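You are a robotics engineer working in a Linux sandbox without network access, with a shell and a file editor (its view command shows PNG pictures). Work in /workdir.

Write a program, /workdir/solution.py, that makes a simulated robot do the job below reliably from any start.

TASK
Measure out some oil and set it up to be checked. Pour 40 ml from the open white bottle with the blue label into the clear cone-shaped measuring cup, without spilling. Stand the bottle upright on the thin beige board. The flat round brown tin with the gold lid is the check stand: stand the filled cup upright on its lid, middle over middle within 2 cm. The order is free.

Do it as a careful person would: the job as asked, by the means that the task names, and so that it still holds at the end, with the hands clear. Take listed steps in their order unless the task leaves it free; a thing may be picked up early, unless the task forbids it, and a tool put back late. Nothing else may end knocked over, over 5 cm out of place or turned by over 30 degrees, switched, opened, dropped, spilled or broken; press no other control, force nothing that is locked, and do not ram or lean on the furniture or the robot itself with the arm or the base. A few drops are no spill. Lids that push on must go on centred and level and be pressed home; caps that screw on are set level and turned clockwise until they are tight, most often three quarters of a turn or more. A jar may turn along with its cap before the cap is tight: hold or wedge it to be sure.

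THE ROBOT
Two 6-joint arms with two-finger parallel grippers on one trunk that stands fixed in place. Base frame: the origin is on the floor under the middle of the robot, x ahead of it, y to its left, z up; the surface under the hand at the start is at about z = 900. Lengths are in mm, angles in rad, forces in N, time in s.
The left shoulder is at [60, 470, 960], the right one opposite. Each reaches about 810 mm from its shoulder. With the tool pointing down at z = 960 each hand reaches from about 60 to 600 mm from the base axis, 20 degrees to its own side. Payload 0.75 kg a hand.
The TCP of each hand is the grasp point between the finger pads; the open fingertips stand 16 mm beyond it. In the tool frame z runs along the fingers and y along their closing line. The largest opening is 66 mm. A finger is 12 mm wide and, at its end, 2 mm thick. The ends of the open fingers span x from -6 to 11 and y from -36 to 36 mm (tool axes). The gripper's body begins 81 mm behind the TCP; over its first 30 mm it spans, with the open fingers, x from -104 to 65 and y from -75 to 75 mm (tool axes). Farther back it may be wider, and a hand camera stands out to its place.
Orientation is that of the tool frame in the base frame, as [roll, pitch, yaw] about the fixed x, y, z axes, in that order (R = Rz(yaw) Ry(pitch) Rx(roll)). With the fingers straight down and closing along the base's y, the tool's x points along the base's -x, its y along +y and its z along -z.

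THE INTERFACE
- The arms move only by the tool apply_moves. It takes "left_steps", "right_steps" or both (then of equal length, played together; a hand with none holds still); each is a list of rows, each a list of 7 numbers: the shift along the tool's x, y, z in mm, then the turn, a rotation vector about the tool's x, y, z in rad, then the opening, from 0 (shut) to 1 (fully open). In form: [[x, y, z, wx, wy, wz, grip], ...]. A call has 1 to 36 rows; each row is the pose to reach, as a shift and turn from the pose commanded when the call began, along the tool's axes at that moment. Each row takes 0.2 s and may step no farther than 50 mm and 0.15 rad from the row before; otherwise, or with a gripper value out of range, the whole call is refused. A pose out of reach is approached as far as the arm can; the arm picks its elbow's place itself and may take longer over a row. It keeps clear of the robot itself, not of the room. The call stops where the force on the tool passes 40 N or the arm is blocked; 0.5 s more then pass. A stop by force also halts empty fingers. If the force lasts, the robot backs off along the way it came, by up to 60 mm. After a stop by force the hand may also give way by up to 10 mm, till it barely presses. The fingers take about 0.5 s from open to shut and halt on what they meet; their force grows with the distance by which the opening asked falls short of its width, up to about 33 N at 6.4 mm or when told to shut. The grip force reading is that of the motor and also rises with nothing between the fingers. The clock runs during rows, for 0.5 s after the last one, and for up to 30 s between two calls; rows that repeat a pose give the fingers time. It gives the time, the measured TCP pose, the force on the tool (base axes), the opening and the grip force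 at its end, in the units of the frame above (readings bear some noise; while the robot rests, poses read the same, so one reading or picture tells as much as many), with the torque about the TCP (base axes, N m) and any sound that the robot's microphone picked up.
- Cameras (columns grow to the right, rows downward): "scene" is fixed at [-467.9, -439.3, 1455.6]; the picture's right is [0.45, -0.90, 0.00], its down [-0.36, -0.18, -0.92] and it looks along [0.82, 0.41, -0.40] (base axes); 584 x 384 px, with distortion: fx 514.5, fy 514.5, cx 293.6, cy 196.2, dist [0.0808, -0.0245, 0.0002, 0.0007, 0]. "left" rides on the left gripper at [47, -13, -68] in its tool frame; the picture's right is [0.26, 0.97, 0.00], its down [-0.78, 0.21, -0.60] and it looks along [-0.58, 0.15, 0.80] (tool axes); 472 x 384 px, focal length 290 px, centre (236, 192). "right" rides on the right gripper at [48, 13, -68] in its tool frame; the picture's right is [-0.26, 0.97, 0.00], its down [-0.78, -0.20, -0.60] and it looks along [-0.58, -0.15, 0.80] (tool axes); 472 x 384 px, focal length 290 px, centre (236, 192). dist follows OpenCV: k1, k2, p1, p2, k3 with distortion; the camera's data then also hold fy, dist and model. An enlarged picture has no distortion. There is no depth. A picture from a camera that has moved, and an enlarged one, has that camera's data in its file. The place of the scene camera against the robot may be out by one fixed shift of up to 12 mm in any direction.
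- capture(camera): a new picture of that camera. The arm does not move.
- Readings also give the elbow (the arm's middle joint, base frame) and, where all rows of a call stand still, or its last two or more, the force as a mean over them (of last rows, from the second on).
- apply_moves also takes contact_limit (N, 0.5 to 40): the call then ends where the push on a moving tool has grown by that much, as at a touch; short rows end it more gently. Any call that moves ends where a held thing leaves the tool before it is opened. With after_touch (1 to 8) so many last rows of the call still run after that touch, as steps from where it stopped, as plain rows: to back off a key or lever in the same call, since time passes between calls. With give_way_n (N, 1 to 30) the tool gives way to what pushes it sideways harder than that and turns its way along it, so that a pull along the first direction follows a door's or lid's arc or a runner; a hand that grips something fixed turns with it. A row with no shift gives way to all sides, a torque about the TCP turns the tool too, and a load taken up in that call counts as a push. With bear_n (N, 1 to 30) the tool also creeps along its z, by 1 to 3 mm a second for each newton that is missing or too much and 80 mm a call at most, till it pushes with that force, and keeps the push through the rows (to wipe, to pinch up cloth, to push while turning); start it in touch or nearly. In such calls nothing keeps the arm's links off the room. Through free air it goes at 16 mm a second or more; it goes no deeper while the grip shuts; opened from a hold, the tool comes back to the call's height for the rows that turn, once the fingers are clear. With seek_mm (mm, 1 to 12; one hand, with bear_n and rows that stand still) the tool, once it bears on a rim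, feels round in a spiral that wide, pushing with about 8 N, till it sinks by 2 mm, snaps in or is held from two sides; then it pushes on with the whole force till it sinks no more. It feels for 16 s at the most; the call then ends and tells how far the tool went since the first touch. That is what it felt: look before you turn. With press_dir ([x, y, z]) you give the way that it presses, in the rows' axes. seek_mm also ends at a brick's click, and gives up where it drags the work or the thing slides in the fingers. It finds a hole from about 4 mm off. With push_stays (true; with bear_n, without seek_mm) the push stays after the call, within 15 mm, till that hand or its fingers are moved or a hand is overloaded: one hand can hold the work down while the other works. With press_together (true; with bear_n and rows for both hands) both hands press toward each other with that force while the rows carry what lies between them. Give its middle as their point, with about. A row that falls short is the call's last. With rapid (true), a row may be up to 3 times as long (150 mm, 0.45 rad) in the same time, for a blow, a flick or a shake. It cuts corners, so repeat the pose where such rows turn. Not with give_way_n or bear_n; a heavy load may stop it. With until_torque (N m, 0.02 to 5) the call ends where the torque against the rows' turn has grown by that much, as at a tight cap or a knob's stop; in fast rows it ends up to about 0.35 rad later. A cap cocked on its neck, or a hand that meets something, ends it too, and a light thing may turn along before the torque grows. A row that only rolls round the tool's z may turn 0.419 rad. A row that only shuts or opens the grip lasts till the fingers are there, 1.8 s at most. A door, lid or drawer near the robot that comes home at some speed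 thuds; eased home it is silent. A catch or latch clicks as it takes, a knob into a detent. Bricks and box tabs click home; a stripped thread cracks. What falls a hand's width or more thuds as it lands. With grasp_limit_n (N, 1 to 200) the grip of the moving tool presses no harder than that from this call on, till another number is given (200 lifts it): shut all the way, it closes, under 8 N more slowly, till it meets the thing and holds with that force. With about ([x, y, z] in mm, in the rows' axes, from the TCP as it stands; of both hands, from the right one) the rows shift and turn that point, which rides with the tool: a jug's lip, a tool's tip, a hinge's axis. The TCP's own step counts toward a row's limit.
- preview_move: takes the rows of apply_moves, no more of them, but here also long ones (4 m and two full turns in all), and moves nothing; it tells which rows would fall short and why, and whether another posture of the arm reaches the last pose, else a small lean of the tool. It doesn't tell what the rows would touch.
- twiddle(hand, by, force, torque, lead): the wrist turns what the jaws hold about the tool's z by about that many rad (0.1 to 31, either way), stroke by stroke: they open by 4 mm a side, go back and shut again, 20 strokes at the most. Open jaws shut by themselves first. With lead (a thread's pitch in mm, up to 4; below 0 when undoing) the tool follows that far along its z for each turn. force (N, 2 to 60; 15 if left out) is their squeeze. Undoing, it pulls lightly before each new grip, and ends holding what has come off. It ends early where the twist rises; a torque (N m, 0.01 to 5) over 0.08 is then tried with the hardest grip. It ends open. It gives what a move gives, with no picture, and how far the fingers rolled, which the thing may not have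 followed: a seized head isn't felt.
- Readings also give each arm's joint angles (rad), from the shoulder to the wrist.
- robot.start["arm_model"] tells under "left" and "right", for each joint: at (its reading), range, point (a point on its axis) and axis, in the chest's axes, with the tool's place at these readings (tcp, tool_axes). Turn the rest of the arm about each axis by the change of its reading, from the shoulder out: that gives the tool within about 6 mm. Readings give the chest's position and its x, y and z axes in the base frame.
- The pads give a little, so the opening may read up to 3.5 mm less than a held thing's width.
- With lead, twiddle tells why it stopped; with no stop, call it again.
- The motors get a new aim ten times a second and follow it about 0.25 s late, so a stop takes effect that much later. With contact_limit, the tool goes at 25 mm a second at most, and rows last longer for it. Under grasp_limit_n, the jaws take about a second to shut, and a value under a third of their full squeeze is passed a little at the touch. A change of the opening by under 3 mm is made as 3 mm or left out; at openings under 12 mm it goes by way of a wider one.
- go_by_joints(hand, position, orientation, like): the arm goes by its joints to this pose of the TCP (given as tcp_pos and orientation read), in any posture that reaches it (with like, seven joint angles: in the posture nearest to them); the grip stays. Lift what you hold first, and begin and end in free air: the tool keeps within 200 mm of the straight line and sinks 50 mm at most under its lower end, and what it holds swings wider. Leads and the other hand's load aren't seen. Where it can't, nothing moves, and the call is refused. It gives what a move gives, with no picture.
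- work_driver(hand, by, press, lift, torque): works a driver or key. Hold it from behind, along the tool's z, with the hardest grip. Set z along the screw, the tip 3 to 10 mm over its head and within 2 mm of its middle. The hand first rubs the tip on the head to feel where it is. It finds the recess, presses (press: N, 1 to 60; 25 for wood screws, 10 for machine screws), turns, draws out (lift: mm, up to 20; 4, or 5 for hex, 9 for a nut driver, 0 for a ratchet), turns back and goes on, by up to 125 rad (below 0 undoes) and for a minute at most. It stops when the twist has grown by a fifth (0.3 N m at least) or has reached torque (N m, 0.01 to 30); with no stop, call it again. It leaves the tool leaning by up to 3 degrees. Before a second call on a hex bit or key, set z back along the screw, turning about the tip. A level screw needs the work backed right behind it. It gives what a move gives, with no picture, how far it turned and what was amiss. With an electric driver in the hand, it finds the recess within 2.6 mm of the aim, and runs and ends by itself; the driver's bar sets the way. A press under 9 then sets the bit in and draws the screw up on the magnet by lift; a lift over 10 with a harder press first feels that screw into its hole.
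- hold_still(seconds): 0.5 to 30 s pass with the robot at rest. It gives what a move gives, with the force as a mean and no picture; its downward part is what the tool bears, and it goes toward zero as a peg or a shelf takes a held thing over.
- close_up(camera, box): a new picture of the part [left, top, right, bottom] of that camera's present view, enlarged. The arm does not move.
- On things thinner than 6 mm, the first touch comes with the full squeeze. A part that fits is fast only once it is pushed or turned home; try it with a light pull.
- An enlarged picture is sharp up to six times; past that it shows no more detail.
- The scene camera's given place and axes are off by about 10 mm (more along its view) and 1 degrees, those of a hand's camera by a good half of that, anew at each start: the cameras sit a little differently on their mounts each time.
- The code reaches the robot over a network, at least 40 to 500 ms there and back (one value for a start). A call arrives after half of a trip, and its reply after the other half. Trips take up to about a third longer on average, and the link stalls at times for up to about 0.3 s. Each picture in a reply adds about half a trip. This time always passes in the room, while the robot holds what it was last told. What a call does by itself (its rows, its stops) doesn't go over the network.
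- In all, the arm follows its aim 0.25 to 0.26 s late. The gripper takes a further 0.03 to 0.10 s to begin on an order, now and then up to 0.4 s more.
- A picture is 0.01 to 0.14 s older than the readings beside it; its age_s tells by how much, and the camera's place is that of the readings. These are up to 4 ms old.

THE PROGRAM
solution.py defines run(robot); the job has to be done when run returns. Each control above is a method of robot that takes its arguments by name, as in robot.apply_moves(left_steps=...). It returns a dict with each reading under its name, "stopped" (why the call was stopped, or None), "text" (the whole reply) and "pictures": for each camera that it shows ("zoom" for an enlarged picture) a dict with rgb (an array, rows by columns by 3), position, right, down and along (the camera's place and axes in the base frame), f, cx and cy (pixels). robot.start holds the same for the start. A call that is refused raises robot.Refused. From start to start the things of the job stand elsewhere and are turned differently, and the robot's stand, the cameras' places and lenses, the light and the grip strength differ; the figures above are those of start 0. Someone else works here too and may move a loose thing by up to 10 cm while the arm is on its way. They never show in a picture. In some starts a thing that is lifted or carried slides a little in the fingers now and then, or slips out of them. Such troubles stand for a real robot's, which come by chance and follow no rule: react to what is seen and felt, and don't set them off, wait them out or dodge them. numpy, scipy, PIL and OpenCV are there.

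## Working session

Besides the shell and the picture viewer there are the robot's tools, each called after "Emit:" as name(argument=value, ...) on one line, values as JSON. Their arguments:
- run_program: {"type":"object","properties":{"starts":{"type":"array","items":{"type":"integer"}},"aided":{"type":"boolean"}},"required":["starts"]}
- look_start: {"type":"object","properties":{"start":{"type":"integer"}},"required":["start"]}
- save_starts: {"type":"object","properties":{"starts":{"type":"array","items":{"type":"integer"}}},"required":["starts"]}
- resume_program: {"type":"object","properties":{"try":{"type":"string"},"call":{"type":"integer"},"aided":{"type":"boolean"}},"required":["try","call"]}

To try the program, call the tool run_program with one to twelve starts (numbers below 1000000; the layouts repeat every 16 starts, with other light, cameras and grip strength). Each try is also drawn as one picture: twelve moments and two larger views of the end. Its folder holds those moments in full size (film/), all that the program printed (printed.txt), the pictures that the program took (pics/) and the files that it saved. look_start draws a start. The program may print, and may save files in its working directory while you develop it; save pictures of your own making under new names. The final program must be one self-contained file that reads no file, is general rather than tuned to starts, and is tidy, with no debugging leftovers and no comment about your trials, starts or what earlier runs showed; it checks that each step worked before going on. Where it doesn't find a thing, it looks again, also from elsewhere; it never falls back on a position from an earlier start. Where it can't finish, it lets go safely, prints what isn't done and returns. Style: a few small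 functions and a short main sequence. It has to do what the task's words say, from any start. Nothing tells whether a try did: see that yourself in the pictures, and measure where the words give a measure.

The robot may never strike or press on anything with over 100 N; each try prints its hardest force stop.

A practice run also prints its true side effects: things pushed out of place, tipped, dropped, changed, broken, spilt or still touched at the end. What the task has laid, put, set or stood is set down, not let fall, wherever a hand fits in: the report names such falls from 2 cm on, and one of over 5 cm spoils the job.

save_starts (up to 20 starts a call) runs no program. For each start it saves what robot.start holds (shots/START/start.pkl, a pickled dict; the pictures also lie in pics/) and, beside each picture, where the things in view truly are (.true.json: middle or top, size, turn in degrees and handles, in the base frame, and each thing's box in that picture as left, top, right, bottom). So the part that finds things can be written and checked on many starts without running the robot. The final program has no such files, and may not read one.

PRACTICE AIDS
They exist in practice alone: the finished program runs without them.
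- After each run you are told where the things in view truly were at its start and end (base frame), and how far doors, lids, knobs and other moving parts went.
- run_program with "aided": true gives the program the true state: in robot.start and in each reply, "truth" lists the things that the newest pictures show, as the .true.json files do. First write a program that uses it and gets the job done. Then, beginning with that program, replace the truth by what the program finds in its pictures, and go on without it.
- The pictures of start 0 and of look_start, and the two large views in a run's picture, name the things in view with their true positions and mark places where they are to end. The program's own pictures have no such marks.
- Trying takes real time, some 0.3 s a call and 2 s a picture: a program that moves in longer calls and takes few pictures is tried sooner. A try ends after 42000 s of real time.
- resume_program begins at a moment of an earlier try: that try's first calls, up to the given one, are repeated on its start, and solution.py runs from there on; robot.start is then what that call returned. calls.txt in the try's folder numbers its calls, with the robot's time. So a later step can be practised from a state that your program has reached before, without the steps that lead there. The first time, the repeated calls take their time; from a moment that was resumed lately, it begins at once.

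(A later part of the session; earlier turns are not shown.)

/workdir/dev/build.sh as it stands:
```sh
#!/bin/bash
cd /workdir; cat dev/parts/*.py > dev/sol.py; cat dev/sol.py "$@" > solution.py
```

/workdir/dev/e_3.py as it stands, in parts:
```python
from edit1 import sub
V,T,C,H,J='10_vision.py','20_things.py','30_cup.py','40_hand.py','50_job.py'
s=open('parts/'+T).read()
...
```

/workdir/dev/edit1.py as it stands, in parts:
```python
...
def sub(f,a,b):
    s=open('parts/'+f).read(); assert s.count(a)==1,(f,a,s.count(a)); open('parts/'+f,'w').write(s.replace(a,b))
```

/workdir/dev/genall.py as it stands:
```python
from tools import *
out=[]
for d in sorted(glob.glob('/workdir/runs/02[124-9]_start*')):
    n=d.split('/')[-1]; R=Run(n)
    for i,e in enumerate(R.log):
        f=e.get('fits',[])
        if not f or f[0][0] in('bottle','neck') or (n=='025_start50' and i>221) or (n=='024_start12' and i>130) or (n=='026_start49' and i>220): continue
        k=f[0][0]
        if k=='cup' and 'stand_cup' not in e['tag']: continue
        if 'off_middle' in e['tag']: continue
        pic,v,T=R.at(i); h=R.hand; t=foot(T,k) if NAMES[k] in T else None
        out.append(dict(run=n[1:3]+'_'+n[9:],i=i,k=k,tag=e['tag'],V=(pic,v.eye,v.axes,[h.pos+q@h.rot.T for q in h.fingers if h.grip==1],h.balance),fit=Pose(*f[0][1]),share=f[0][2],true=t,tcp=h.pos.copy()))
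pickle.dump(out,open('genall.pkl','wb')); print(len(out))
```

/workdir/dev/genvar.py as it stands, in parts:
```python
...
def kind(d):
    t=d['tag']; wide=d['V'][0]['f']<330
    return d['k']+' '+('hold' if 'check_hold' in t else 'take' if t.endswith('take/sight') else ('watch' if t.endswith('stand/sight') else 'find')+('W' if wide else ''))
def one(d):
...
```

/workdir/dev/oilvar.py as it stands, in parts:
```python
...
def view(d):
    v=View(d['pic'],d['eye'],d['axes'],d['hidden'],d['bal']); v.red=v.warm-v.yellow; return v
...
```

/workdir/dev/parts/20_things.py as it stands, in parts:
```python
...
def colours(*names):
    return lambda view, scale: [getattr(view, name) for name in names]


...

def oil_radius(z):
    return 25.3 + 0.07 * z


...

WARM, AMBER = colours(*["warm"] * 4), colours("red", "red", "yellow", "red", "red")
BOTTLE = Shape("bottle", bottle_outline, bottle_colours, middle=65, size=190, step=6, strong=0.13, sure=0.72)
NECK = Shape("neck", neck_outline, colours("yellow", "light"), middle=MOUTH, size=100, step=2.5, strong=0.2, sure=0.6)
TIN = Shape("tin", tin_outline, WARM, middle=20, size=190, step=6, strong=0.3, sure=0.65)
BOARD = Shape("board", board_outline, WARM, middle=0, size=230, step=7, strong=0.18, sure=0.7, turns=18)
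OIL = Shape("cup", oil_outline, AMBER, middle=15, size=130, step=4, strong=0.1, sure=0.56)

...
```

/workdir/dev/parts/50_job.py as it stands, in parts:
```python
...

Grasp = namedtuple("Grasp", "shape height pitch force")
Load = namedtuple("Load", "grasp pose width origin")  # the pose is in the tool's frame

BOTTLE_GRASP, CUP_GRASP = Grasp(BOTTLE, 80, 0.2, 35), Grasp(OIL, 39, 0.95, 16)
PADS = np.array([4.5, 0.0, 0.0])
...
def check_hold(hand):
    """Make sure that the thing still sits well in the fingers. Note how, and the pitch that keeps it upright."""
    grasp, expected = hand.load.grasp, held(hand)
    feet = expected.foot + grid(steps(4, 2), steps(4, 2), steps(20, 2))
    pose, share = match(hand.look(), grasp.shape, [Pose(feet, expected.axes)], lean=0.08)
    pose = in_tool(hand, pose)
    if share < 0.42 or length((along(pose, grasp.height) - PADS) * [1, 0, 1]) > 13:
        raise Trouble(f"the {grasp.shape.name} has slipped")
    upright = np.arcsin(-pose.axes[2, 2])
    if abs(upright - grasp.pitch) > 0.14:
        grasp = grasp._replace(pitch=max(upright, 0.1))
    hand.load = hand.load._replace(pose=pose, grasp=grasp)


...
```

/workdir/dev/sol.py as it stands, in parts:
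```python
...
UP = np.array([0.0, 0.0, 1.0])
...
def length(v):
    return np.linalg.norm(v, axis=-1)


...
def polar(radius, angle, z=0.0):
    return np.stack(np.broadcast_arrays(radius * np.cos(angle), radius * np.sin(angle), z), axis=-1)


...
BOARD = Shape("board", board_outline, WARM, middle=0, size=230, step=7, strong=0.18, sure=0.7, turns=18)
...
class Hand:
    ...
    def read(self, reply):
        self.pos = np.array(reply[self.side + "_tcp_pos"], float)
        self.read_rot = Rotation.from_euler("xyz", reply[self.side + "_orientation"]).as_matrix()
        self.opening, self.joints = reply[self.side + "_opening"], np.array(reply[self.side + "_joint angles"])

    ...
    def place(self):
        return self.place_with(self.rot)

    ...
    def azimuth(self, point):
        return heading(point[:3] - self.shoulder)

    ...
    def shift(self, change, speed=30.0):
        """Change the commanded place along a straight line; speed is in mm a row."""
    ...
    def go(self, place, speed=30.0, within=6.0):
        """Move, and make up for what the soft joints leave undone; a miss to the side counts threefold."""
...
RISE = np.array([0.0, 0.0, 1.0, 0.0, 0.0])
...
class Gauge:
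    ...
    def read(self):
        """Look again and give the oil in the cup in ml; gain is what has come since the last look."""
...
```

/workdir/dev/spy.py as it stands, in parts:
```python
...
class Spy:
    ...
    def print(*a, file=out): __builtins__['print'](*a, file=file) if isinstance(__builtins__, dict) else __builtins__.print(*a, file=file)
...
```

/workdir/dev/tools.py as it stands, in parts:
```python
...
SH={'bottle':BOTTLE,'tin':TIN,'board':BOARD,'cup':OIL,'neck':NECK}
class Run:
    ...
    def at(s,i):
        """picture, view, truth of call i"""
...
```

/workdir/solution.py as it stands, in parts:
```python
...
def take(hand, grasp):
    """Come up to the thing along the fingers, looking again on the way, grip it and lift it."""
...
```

View /workdir/dev/v.png

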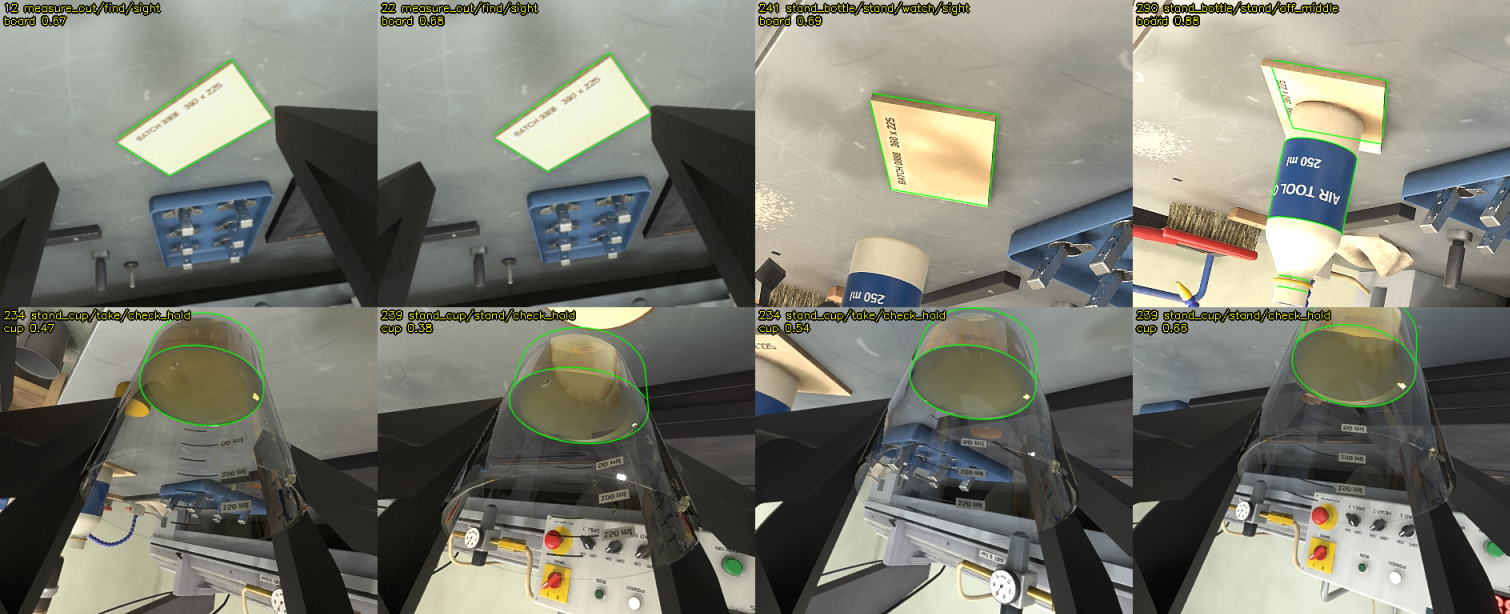

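```bash
cd /workdir/dev; python - <<'EOF'
from tools import *
R=Run('027_start57')
for i,pts in (12,[(240,150),(300,130),(150,100),(200,250)]),(290,[(300,170),(200,100),(340,120)]):
    pic,v,T=R.at(i); print([(pic['rgb'][y,x].tolist(),round(float(v.warm[y,x]),2)) for x,y in pts],R.hand.balance)
for n in '027_start54','027_start55','027_start50':
    log=Run(n).log; T={}; on=0; s=n
    for i,e in enumerate(log):
        T.update({t['name']:t for t in e['r'].get('truth',[])})
        if e['tag']=='stand_cup/take/squeeze': on=9; s+='\n  '
        if on and e['call']=='apply_moves' and 'left_steps' in e['kw']:
            on-=1; c=T['measuring cup']; s+=f" {i}:h{e['r']['left_tcp_pos'][2]-c['centre'][2]+37.5:.0f} z{c['centre'][2]-937.5:.0f} t{c['tilt']:.0f} w{e['r']['left_opening']}|"
    print(s)
EOF
```

```text
[([241, 245, 220], 0.06), ([242, 246, 219], 0.07), ([169, 175, 167], -0.01), ([58, 80, 101], -0.43)] [1.   0.97 1.03]
[([252, 210, 147], 0.39), ([255, 255, 237], 0.0), ([165, 162, 148], 0.03)] [0.97 0.99 1.05]
027_start54
   231:h37 z0 t0 w59.5| 232:h45 z12 t15 w60.5| 233:h45 z34 t18 w60.5| 235:h44 z102 t17 w60.5| 236:h40 z126 t21 w59.7| 237:h40 z118 t20 w59.7| 238:h35 z114 t22 w58.9| 245:h32 z116 t26 w58.1| 246:h32 z70 t26 w58.1|
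   287:h38 z0 t0 w60.5| 288:h38 z16 t3 w60.5| 289:h38 z40 t0 w60.5| 291:h38 z108 t0 w60.5| 292:h39 z124 t1 w60.5| 293:h38 z114 t1 w60.5| 294:h38 z108 t0 w60.5| 299:h37 z66 t1 w60.5| 300:h38 z58 t0 w60.5|
027_start55
   230:h36 z0 t0 w59.7| 231:h41 z18 t11 w61.1| 232:h45 z22 t22 w61.1| 233:h45 z32 t24 w61.1| 235:h51 z124 t22 w61.4| 236:h51 z108 t21 w61.4| 237:h52 z104 t19 w61.4| 238:h53 z100 t19 w61.4| 245:h52 z98 t20 w61.4|
   284:h35 z0 t0 w60.4| 285:h35 z20 t2 w60.4| 286:h35 z28 t1 w60.4| 287:h35 z44 t0 w60.4| 289:h35 z134 t3 w60.1| 290:h35 z120 t2 w60.1| 291:h36 z114 t2 w59.4| 292:h37 z112 t3 w59.4| 297:h35 z66 t6 w58.4|
027_start50
   268:h36 z2 t2 w59.9| 269:h36 z20 t3 w59.9| 270:h37 z42 t2 w59.9| 272:h37 z108 t2 w59.9| 273:h38 z122 t3 w59.9| 274:h37 z114 t3 w59.8| 275:h38 z108 t3 w59.8| 280:h37 z64 t3 w59.8| 282:h38 z58 t2 w59.8|
```

```bash
cd /workdir/dev; python genall.py; cat > boardvar.py <<'EOF'
from genvar import *
import genvar
S2=[d for d in S if d['k']=='board' and (d['share']>.45 or d['run']=='27_57')]
def var(k,t): return BOARD._replace(colours=lambda v,s:[v.warm+k*np.maximum(v.light-np.log(t),0)]*4)
V=[(0,190),(1,190),(1.3,200),(.7,170)]
def g(d):
    out=[]
    for a in V: SH['board']=var(*a); out.append(one(d))
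    return out
if __name__=='__main__':
    with Pool(2) as P: O=np.array(P.map(g,S2))
    for m,a in enumerate(V):
      print(a)
      for k in sorted(set(map(kind,S2))):
        J=np.array([j for j,d in enumerate(S2) if kind(d)==k]); o=O[J,m]; e=length(o[:,5:7]); good=e<70
        nm=lambda j:f"{S2[J[j]]['run']}:{S2[J[j]]['i']}"
        print('  ',k,len(J),good.sum(),np.percentile(o[good,3],[5,50]),'low',[(nm(j),int(100*o[j,3])) for j in np.argsort(o[:,3]+9*~good)[:3]],'false',[(nm(j),int(100*o[j,3])) for j in np.argsort(-o[:,3]) if not good[j]][:3])
EOF
time python boardvar.py
```

```text
631
(0, 190)
   board find 64 59 [0.68 1.  ] low [('27_57:240', 33), ('27_57:12', 66), ('27_57:244', 66)] false [('27_57:38', 48), ('27_57:32', 47), ('27_57:6', 43)]
   board findW 70 42 [0.71 1.  ] low [('27_57:58', 50), ('27_57:20', 64), ('27_57:66', 70)] false [('27_50:4', 78), ('27_57:30', 66), ('22_10:2', 66)]
   board watch 26 26 [0.8  0.89] low [('21_6:166', 77), ('22_9:181', 79), ('22_0:164', 81)] false []
   board watchW 4 4 [0.78 0.84] low [('25_51:181', 77), ('21_4:191', 83), ('22_11:176', 85)] false []
(1, 190)
   board find 64 59 [0.98 1.  ] low [('25_14:292', 70), ('27_57:240', 70), ('25_49:214', 75)] false [('27_57:38', 48), ('27_57:32', 47), ('27_57:6', 45)]
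   board findW 70 43 [0.98 1.  ] low [('25_51:8', 86), ('27_49:8', 97), ('27_54:8', 97)] false [('27_50:4', 81), ('27_57:24', 76), ('27_57:18', 75)]
   board watch 26 26 [0.81 0.89] low [('22_9:181', 79), ('21_0:166', 81), ('22_0:164', 81)] false []
   board watchW 4 4 [0.8  0.85] low [('25_51:181', 79), ('21_4:191', 83), ('22_11:176', 87)] false []
(1.3, 200)
   board find 64 59 [0.96 1.  ] low [('25_14:292', 70), ('25_49:214', 75), ('27_57:240', 79)] false [('27_57:38', 48), ('27_57:32', 47), ('27_57:6', 45)]
   board findW 70 43 [0.98 1.  ] low [('25_51:8', 86), ('25_49:8', 97), ('21_6:6', 97)] false [('27_50:4', 83), ('27_57:18', 77), ('27_54:6', 72)]
   board watch 26 26 [0.81 0.89] low [('22_9:181', 79), ('21_0:166', 81), ('22_0:164', 81)] false []
   board watchW 4 4 [0.8  0.84] low [('25_51:181', 79), ('21_4:191', 83), ('22_11:176', 85)] false []
(0.7, 170)
   board find 64 59 [1. 1.] low [('25_14:292', 70), ('25_49:214', 75), ('21_4:6', 100)] false [('27_57:36', 50), ('27_57:32', 50), ('27_57:38', 48)]
   board findW 70 43 [1. 1.] low [('25_51:8', 86), ('27_54:8', 97), ('21_4:4', 100)] false [('27_50:4', 86), ('27_57:18', 77), ('27_57:24', 72)]
   board watch 26 26 [0.82 0.88] low [('22_9:181', 79), ('22_0:164', 81), ('21_0:166', 83)] false []
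   board watchW 4 4 [0.8  0.84] low [('25_51:181', 79), ('21_4:191', 83), ('22_11:176', 85)] false []
real	5m23.482s
user	9m26.560s
sys	0m50.789s
```

```bash
cd /workdir/dev; python - <<'EOF'
from edit1 import sub
V,T,C,H,J='10_vision.py','20_things.py','30_cup.py','40_hand.py','50_job.py'
sub(T,'''def oil_radius(z):''','''def board_colours(view, scale):
    """Warmth, or the glare that bleaches it."""
    return [view.warm + 0.8 * np.maximum(view.light - np.log(180), 0)] * 4


def oil_radius(z):''')
sub(T,'''WARM, AMBER = colours(*["warm"] * 4), colours("red", "red", "yellow", "red", "red")
''','')
sub(T,'tin_outline, WARM,','tin_outline, colours(*["warm"] * 4),')
sub(T,'board_outline, WARM,','board_outline, board_colours,')
sub(T,'oil_outline, AMBER, middle=15, size=130, step=4, strong=0.1, sure=0.56)','oil_outline, colours("red", "red", "yellow", "red", "red"),\n            middle=15, size=130, step=4, strong=0.1, sure=0.56)')
sub(J,'"shape height pitch force")','"shape height pitch force sure")')
sub(J,'BOTTLE_GRASP, CUP_GRASP = Grasp(BOTTLE, 80, 0.2, 35), Grasp(OIL, 39, 0.95, 16)','''BOTTLE_GRASP = Grasp(BOTTLE, height=80, pitch=0.2, force=35, sure=0.42)
CUP_GRASP = Grasp(OIL, height=39, pitch=0.95, force=16, sure=0.55)''')
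sub(J,'if share < 0.42 or','if share < grasp.sure or')
EOF
./build.sh dev/spy.py; cp -r parts parts_027
grep -n "" /workdir/runs/027_start56/calls.txt | sed -n '262,272p' | cut -c1-120; ./det.sh 027_start56 240 292 | cut -c1-100 | grep -E "hold|watch"
```

```text
262:262 290.8 s apply_moves
263:263 293.6 s apply_moves
264:264 294.7 s apply_moves
265:265 294.9 s capture
266:266 298.0 s apply_moves
267:267 298.1 s close_up
268:268 298.6 s close_up
269:269 300.6 s apply_moves
270:270 301.9 s apply_moves
271:271 302.1 s close_up
272:272 303.2 s apply_moves
261 C/take/check_hold cup 0.85 [421. -14.4 939.2] err [-6. -4.4 4.2] tilt 1.9
265 C/stand/check_hold cup 0.88 [319.5 113. 1005.9] err [-4.5 -5. 3.9] tilt 1.6
267 C/stand/watch tin 1.00 [338.2 125.6 899.1] err [13.2 0.6 -0.9] tilt 2.3
268 C/stand/watch tin 0.89 [329.8 120.7 890.9] err [4.8 -4.3 -9.1] tilt 0.6
```

```bash
cd /workdir/dev; cat > e_spill.py <<'EOF'


def run(robot):
    start = dict(robot.start)
    hand = Hand.__new__(Hand)
    hand.robot, hand.side, hand.grip, hand.skew, hand.load = robot, "left", 0.0, np.eye(3), None
    hand.shoulder = np.array([60., 470, 960])
    hand.read(robot.hold_still(seconds=0.5)); hand.told = hand.place
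    hand.shift(90 * RISE, speed=15)
    hand.shift(np.r_[0, 0, 0, 0.15 - hand.told[3], 0], speed=15)
    hand.shift(np.r_[0, 0, 0, 0, 2.7], speed=15)
    robot.hold_still(seconds=30)
    robot.hold_still(seconds=30)
    print(hand.place, hand.opening)
EOF
./build.sh dev/e_spill.py; for s in 49 57; do grep "stand_cup/stand/check_hold" /workdir/runs/027_start$s/detail.txt | cut -c1-40; done; for s in 56 49 57; do grep " oil " /workdir/runs/027_start$s/detail.txt | tail -1; done
```

```text
231  327.4 stand_cup/stand/check_hold cu
317  477.3 stand_cup/stand/check_hold cu
190  210.0 oil 39.3 [407.4  -7.  899.9] q7 -88.9
170  233.9 oil 40.6 [406.  -22.2 895.5] q7 -78.8
233  356.7 oil 39.8 [392.2  34.5 891.7] q7 -86.9
```

Emit:
resume_program(try="027_start56", call=264, aided=true)

```text
start 56: the program ran to its end; ended at 371 s after 7 calls; force stops 0; side effects: oil cup tipped; spilled 35 ml or g; oil cup is still touched; something was spilt; picture: runs/028_start56/film.png
truly, at the start (base frame, mm): oil bottle middle [396.0, -99.0, 979.0], turned -154.0 degrees; measuring cup middle [426.0, -8.0, 938.0], turned 94.0 degrees; batch board middle [399.0, -359.0, 903.0], turned 150.0 degrees; wax tin middle [325.0, 125.0, 914.0], turned -46.0 degrees; lid middle [300.0, -130.0, 908.0], turned -90.0 degrees; hinge arm middle [547.0, -329.0, 940.0], turned to -0.0 degrees (shut 0.0, open 100.0); door panel middle [644.0, 328.0, 963.0], turned -90.0 degrees; door panel middle [644.0, 331.0, 945.0], turned -91.0 degrees; door panel middle [645.0, 337.0, 927.0], turned -89.0 degrees
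truly, at the end (base frame, mm): oil bottle middle [391.0, -359.0, 985.0], turned 177.0 degrees; measuring cup middle [332.0, 118.0, 1138.0], turned 155.0 degrees; batch board middle [399.0, -359.0, 903.0], turned 150.0 degrees; wax tin middle [325.0, 125.0, 914.0], turned -46.0 degrees; hinge arm middle [547.0, -411.0, 940.0], turned to -0.0 degrees (shut 0.0, open 100.0); hinge arm middle [547.0, -329.0, 940.0], turned to -0.0 degrees (shut 0.0, open 100.0); lid middle [300.0, -130.0, 908.0], turned -90.0 degrees; door panel middle [644.0, 328.0, 963.0], turned -90.0 degrees; door panel middle [644.0, 331.0, 945.0], turned -91.0 degrees; door panel middle [645.0, 337.0, 927.0], turned -89.0 degrees; door panel middle [645.0, 340.0, 909.0], turned -90.0 degrees
truly, parts that move: hinge arm turns from 0 (shut) to 100 (open) degrees: -0 at the start, -0 to -0 on the way, -0 at the end; hinge arm turns from 0 (shut) to 100 (open) degrees: -0 at the start, -0 to -0 on the way, -0 at the end; hinge arm turns from 0 (shut) to 100 (open) degrees: -0 at the start, -0 to -0 on the way, -0 at the end; hinge arm turns from 0 (shut) to 100 (open) degrees: -0 at the start, -0 to -0 on the way, -0 at the end; hinge arm turns from 0 (shut) to 100 (open) degrees: -0 at the start, -0 to -0 on the way, -0 at the end; hinge arm turns from 0 (shut) to 100 (open) degrees: -0 at the start, -0 to -0 on the way, -0 at the end; hinge arm turns from 0 (shut) to 100 (open) degrees: -0 at the start, -0 to -0 on the way, -0 at the end
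[3.18100000e+02 1.12600000e+02 1.13740000e+03 1.51887064e-01
 2.71822693e+00] 60.8
```

```bash
cd /workdir; ls runs/028_start56 runs/028_start56/film | head -40; cat runs/028_start56/printed.txt | head
```

```text
runs/028_start56:
calls.txt
film
film.png
printed.txt
solution.py

runs/028_start56/film:
00_0s.png
01_26s.png
02_44s.png
03_68s.png
04_84s.png
05_105s.png
06_125s.png
07_158s.png
08_191s.png
09_237s.png
10_281s.png
11_371s.png
[3.18100000e+02 1.12600000e+02 1.13740000e+03 1.51887064e-01
 2.71822693e+00] 60.8
```

View /workdir/runs/028_start56/film.png

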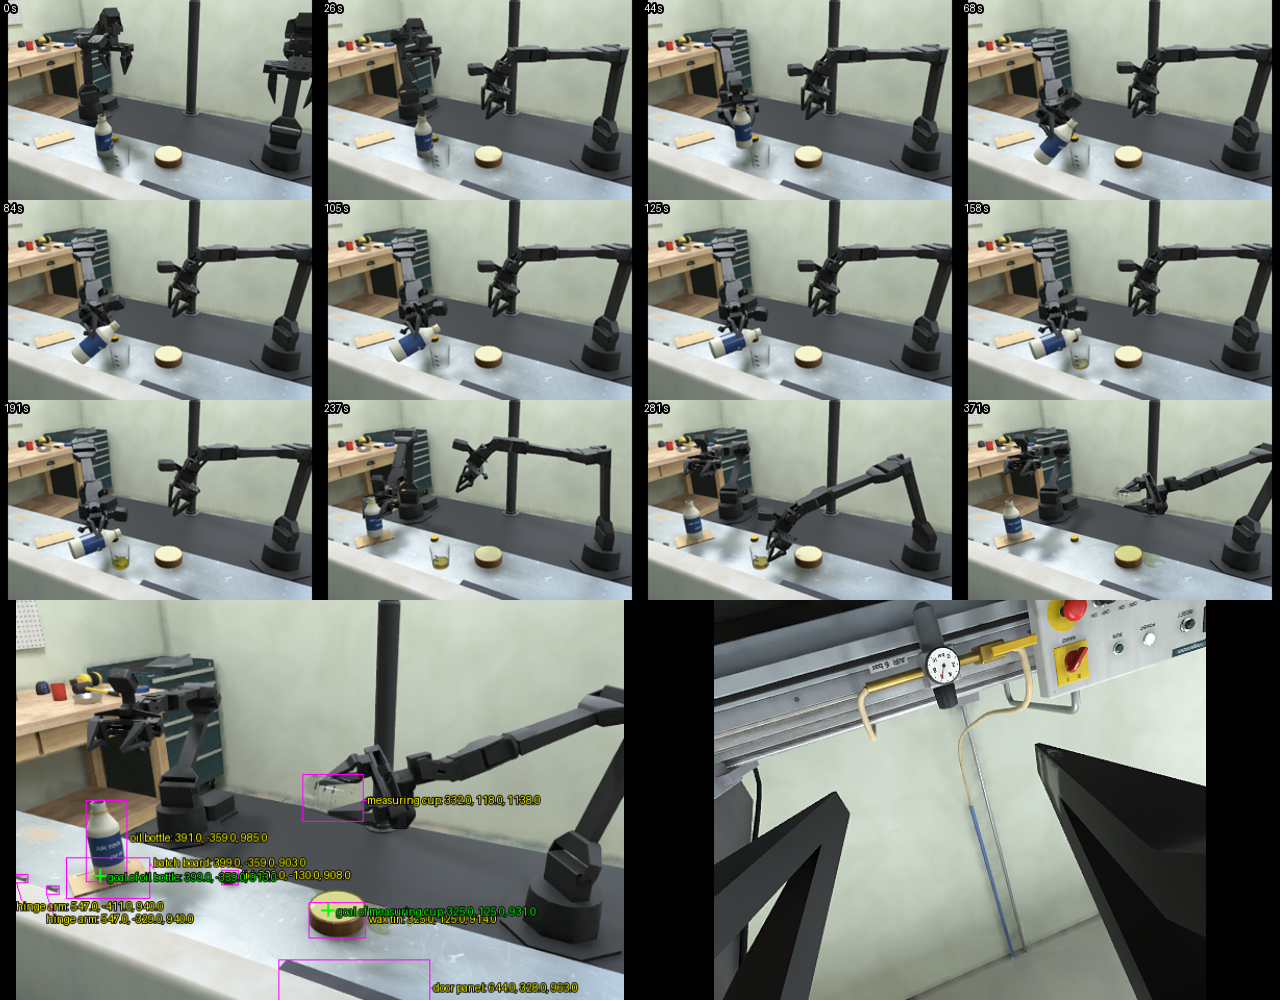

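```bash
cd /workdir/dev; cat > e_spill.py <<'EOF'


def run(robot):
    def make(side, grip):
        hand = Hand.__new__(Hand)
        hand.robot, hand.side, hand.grip, hand.skew, hand.load = robot, side, grip, np.eye(3), None
        hand.shoulder = np.array([60., 470 if side == "left" else -470, 960])
        hand.read(robot.hold_still(seconds=0.5)); hand.told = hand.place
        return hand
    def snap(name, camera, **k):
        p = list((robot.close_up(camera=camera, **k) if k else robot.capture(camera=camera))["pictures"].values())[0]
        cv2.imwrite(name + ".png", p["rgb"][::-1, ::-1, ::-1])
    hand, right = make("left", 0.0), make("right", 1.0)
    hand.go(np.r_[330, 60, 1130, hand.place[3], 0], speed=15)
    spot = hand.pos - 20 * UP
    for k, dz in enumerate((12, 0, -12)):
        right.go(np.r_[spot - polar(105, right.azimuth(spot), -dz), 0.63, 0])
        snap(f"side{k}", "right", box=[146, 119, 326, 265])
    right.shift(np.r_[0, -150, 0, 0, 0])
    hand.shift(np.r_[0, 0, 0, 0.15 - hand.told[3], 0], speed=15)
    hand.shift(np.r_[0, 0, 0, 0, 2.9], speed=15)
    hand.shift(np.r_[0, 0, 0, -0.5, 0], speed=15)
    robot.hold_still(seconds=30)
    robot.hold_still(seconds=30)
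    hand.shift(np.r_[0, 0, 0, 0.5, 0], speed=15)
    hand.shift(np.r_[0, 0, 0, 0, -2.9], speed=15)
    hand.shift(np.r_[0, 0, 0, 0.8, 0], speed=15)
    robot.hold_still(seconds=10)
    snap("after", "left")
EOF
./build.sh dev/e_spill.py; grep "stand_cup/stand/check_hold" /workdir/runs/024_start10/detail.txt | cut -c1-40; grep " oil " /workdir/runs/024_start10/detail.txt | tail -1
```

```text
328  281.3 stand_cup/stand/check_hold cu
235  196.7 oil 50.1 [442.4 -16.5 895.7] q7 -90.6
```

Emit:
resume_program(try="027_start56", call=264, aided=true)

```text
start 56: the program ran to its end; ended at 409 s after 24 calls; force stops 0; side effects: spilled 36 ml or g; oil cup is still touched; something was spilt; picture: runs/029_start56/film.png
truly, at the start (base frame, mm): oil bottle middle [396.0, -99.0, 979.0], turned -154.0 degrees; measuring cup middle [426.0, -8.0, 938.0], turned 94.0 degrees; batch board middle [399.0, -359.0, 903.0], turned 150.0 degrees; wax tin middle [325.0, 125.0, 914.0], turned -46.0 degrees; lid middle [300.0, -130.0, 908.0], turned -90.0 degrees; hinge arm middle [547.0, -329.0, 940.0], turned to -0.0 degrees (shut 0.0, open 100.0); door panel middle [644.0, 328.0, 963.0], turned -90.0 degrees; door panel middle [644.0, 331.0, 945.0], turned -91.0 degrees; door panel middle [645.0, 337.0, 927.0], turned -89.0 degrees
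truly, at the end (base frame, mm): oil bottle middle [391.0, -359.0, 985.0], turned 177.0 degrees; measuring cup middle [333.0, 69.0, 1130.0], turned 96.0 degrees; batch board middle [399.0, -359.0, 903.0], turned 150.0 degrees; wax tin middle [325.0, 125.0, 914.0], turned -46.0 degrees; lid middle [300.0, -130.0, 908.0], turned -90.0 degrees; hinge arm middle [547.0, -329.0, 940.0], turned to -0.0 degrees (shut 0.0, open 100.0); cup hinge middle [565.0, -328.0, 910.0], turned -88.0 degrees; hinge arm middle [547.0, -411.0, 940.0], turned to -0.0 degrees (shut 0.0, open 100.0); bored door panel middle [640.0, -65.0, 909.0], turned -89.0 degrees; hinge arm middle [625.0, -329.0, 940.0], turned to -0.0 degrees (shut 0.0, open 100.0); cup hinge middle [565.0, -412.0, 910.0], turned -93.0 degrees; door panel middle [644.0, 328.0, 963.0], turned -90.0 degrees; cup hinge middle [643.0, -328.0, 910.0], turned -86.0 degrees; hinge arm middle [625.0, -412.0, 940.0], turned to -0.0 degrees (shut 0.0, open 100.0); door panel middle [644.0, 331.0, 945.0], turned -91.0 degrees
truly, parts that move: hinge arm turns from 0 (shut) to 100 (open) degrees: -0 at the start, -0 to -0 on the way, -0 at the end; hinge arm turns from 0 (shut) to 100 (open) degrees: -0 at the start, -0 to -0 on the way, -0 at the end; hinge arm turns from 0 (shut) to 100 (open) degrees: -0 at the start, -0 to -0 on the way, -0 at the end; hinge arm turns from 0 (shut) to 100 (open) degrees: -0 at the start, -0 to -0 on the way, -0 at the end; hinge arm turns from 0 (shut) to 100 (open) degrees: -0 at the start, -0 to -0 on the way, -0 at the end; hinge arm turns from 0 (shut) to 100 (open) degrees: -0 at the start, -0 to -0 on the way, -0 at the end; hinge arm turns from 0 (shut) to 100 (open) degrees: -0 at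 the start, -0 to -0 on the way, -0 at the end; emergency stop button slides from 0 (shut) to 12 (open) mm: 0 at the start, 0 to 0 on the way, 0 at the end
```

```bash
cd /workdir/runs/029_start56; ls; python - <<'EOF'
import cv2,numpy as np
ims=[cv2.imread(f) for f in ('side0.png','side1.png','side2.png','after.png')]
print([i.shape for i in ims])
ims=[cv2.resize(i,None,fx=1.5,fy=1.5,interpolation=cv2.INTER_CUBIC) for i in ims]
h=min(i.shape[0] for i in ims); w=min(i.shape[1] for i in ims); ims=[i[:h,:w] for i in ims]
cv2.imwrite('/workdir/dev/v.png',np.vstack([np.hstack(ims[:2]),np.hstack(ims[2:])]))
EOF
```

```text
after.png
calls.txt
film
film.png
pics
printed.txt
side0.png
side1.png
side2.png
solution.py
[(384, 472, 3), (384, 472, 3), (384, 472, 3), (384, 472, 3)]
```

View /workdir/dev/v.png

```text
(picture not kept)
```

```bash
cd /workdir/dev; cat > t_spill.py <<'EOF'


def stand_cup(left, right):
    """empty the cup"""
    take(left, CUP_GRASP)
    hand, robot = left, left.robot
    hand.load = None
    hand.go(hand.place + 150 * RISE, speed=15, within=20)
    hand.go(np.r_[330, 160, 1130, hand.place[3], 0], speed=15, within=20)
    hand.shift(np.r_[0, 0, 0, 0.15 - hand.told[3], 0], speed=15)
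    hand.shift(np.r_[0, 0, 0, 0, 2.9], speed=15)
    hand.shift(np.r_[0, 0, 0, -0.5, 0], speed=15)
    robot.hold_still(seconds=30)
EOF
cat build.sh; ./build.sh dev/t_spill.py dev/spy.py; grep -c "def stand_cup" ../solution.py
```

```text
#!/bin/bash
cd /workdir; cat dev/parts/*.py > dev/sol.py; cat dev/sol.py "$@" > solution.py
2
```

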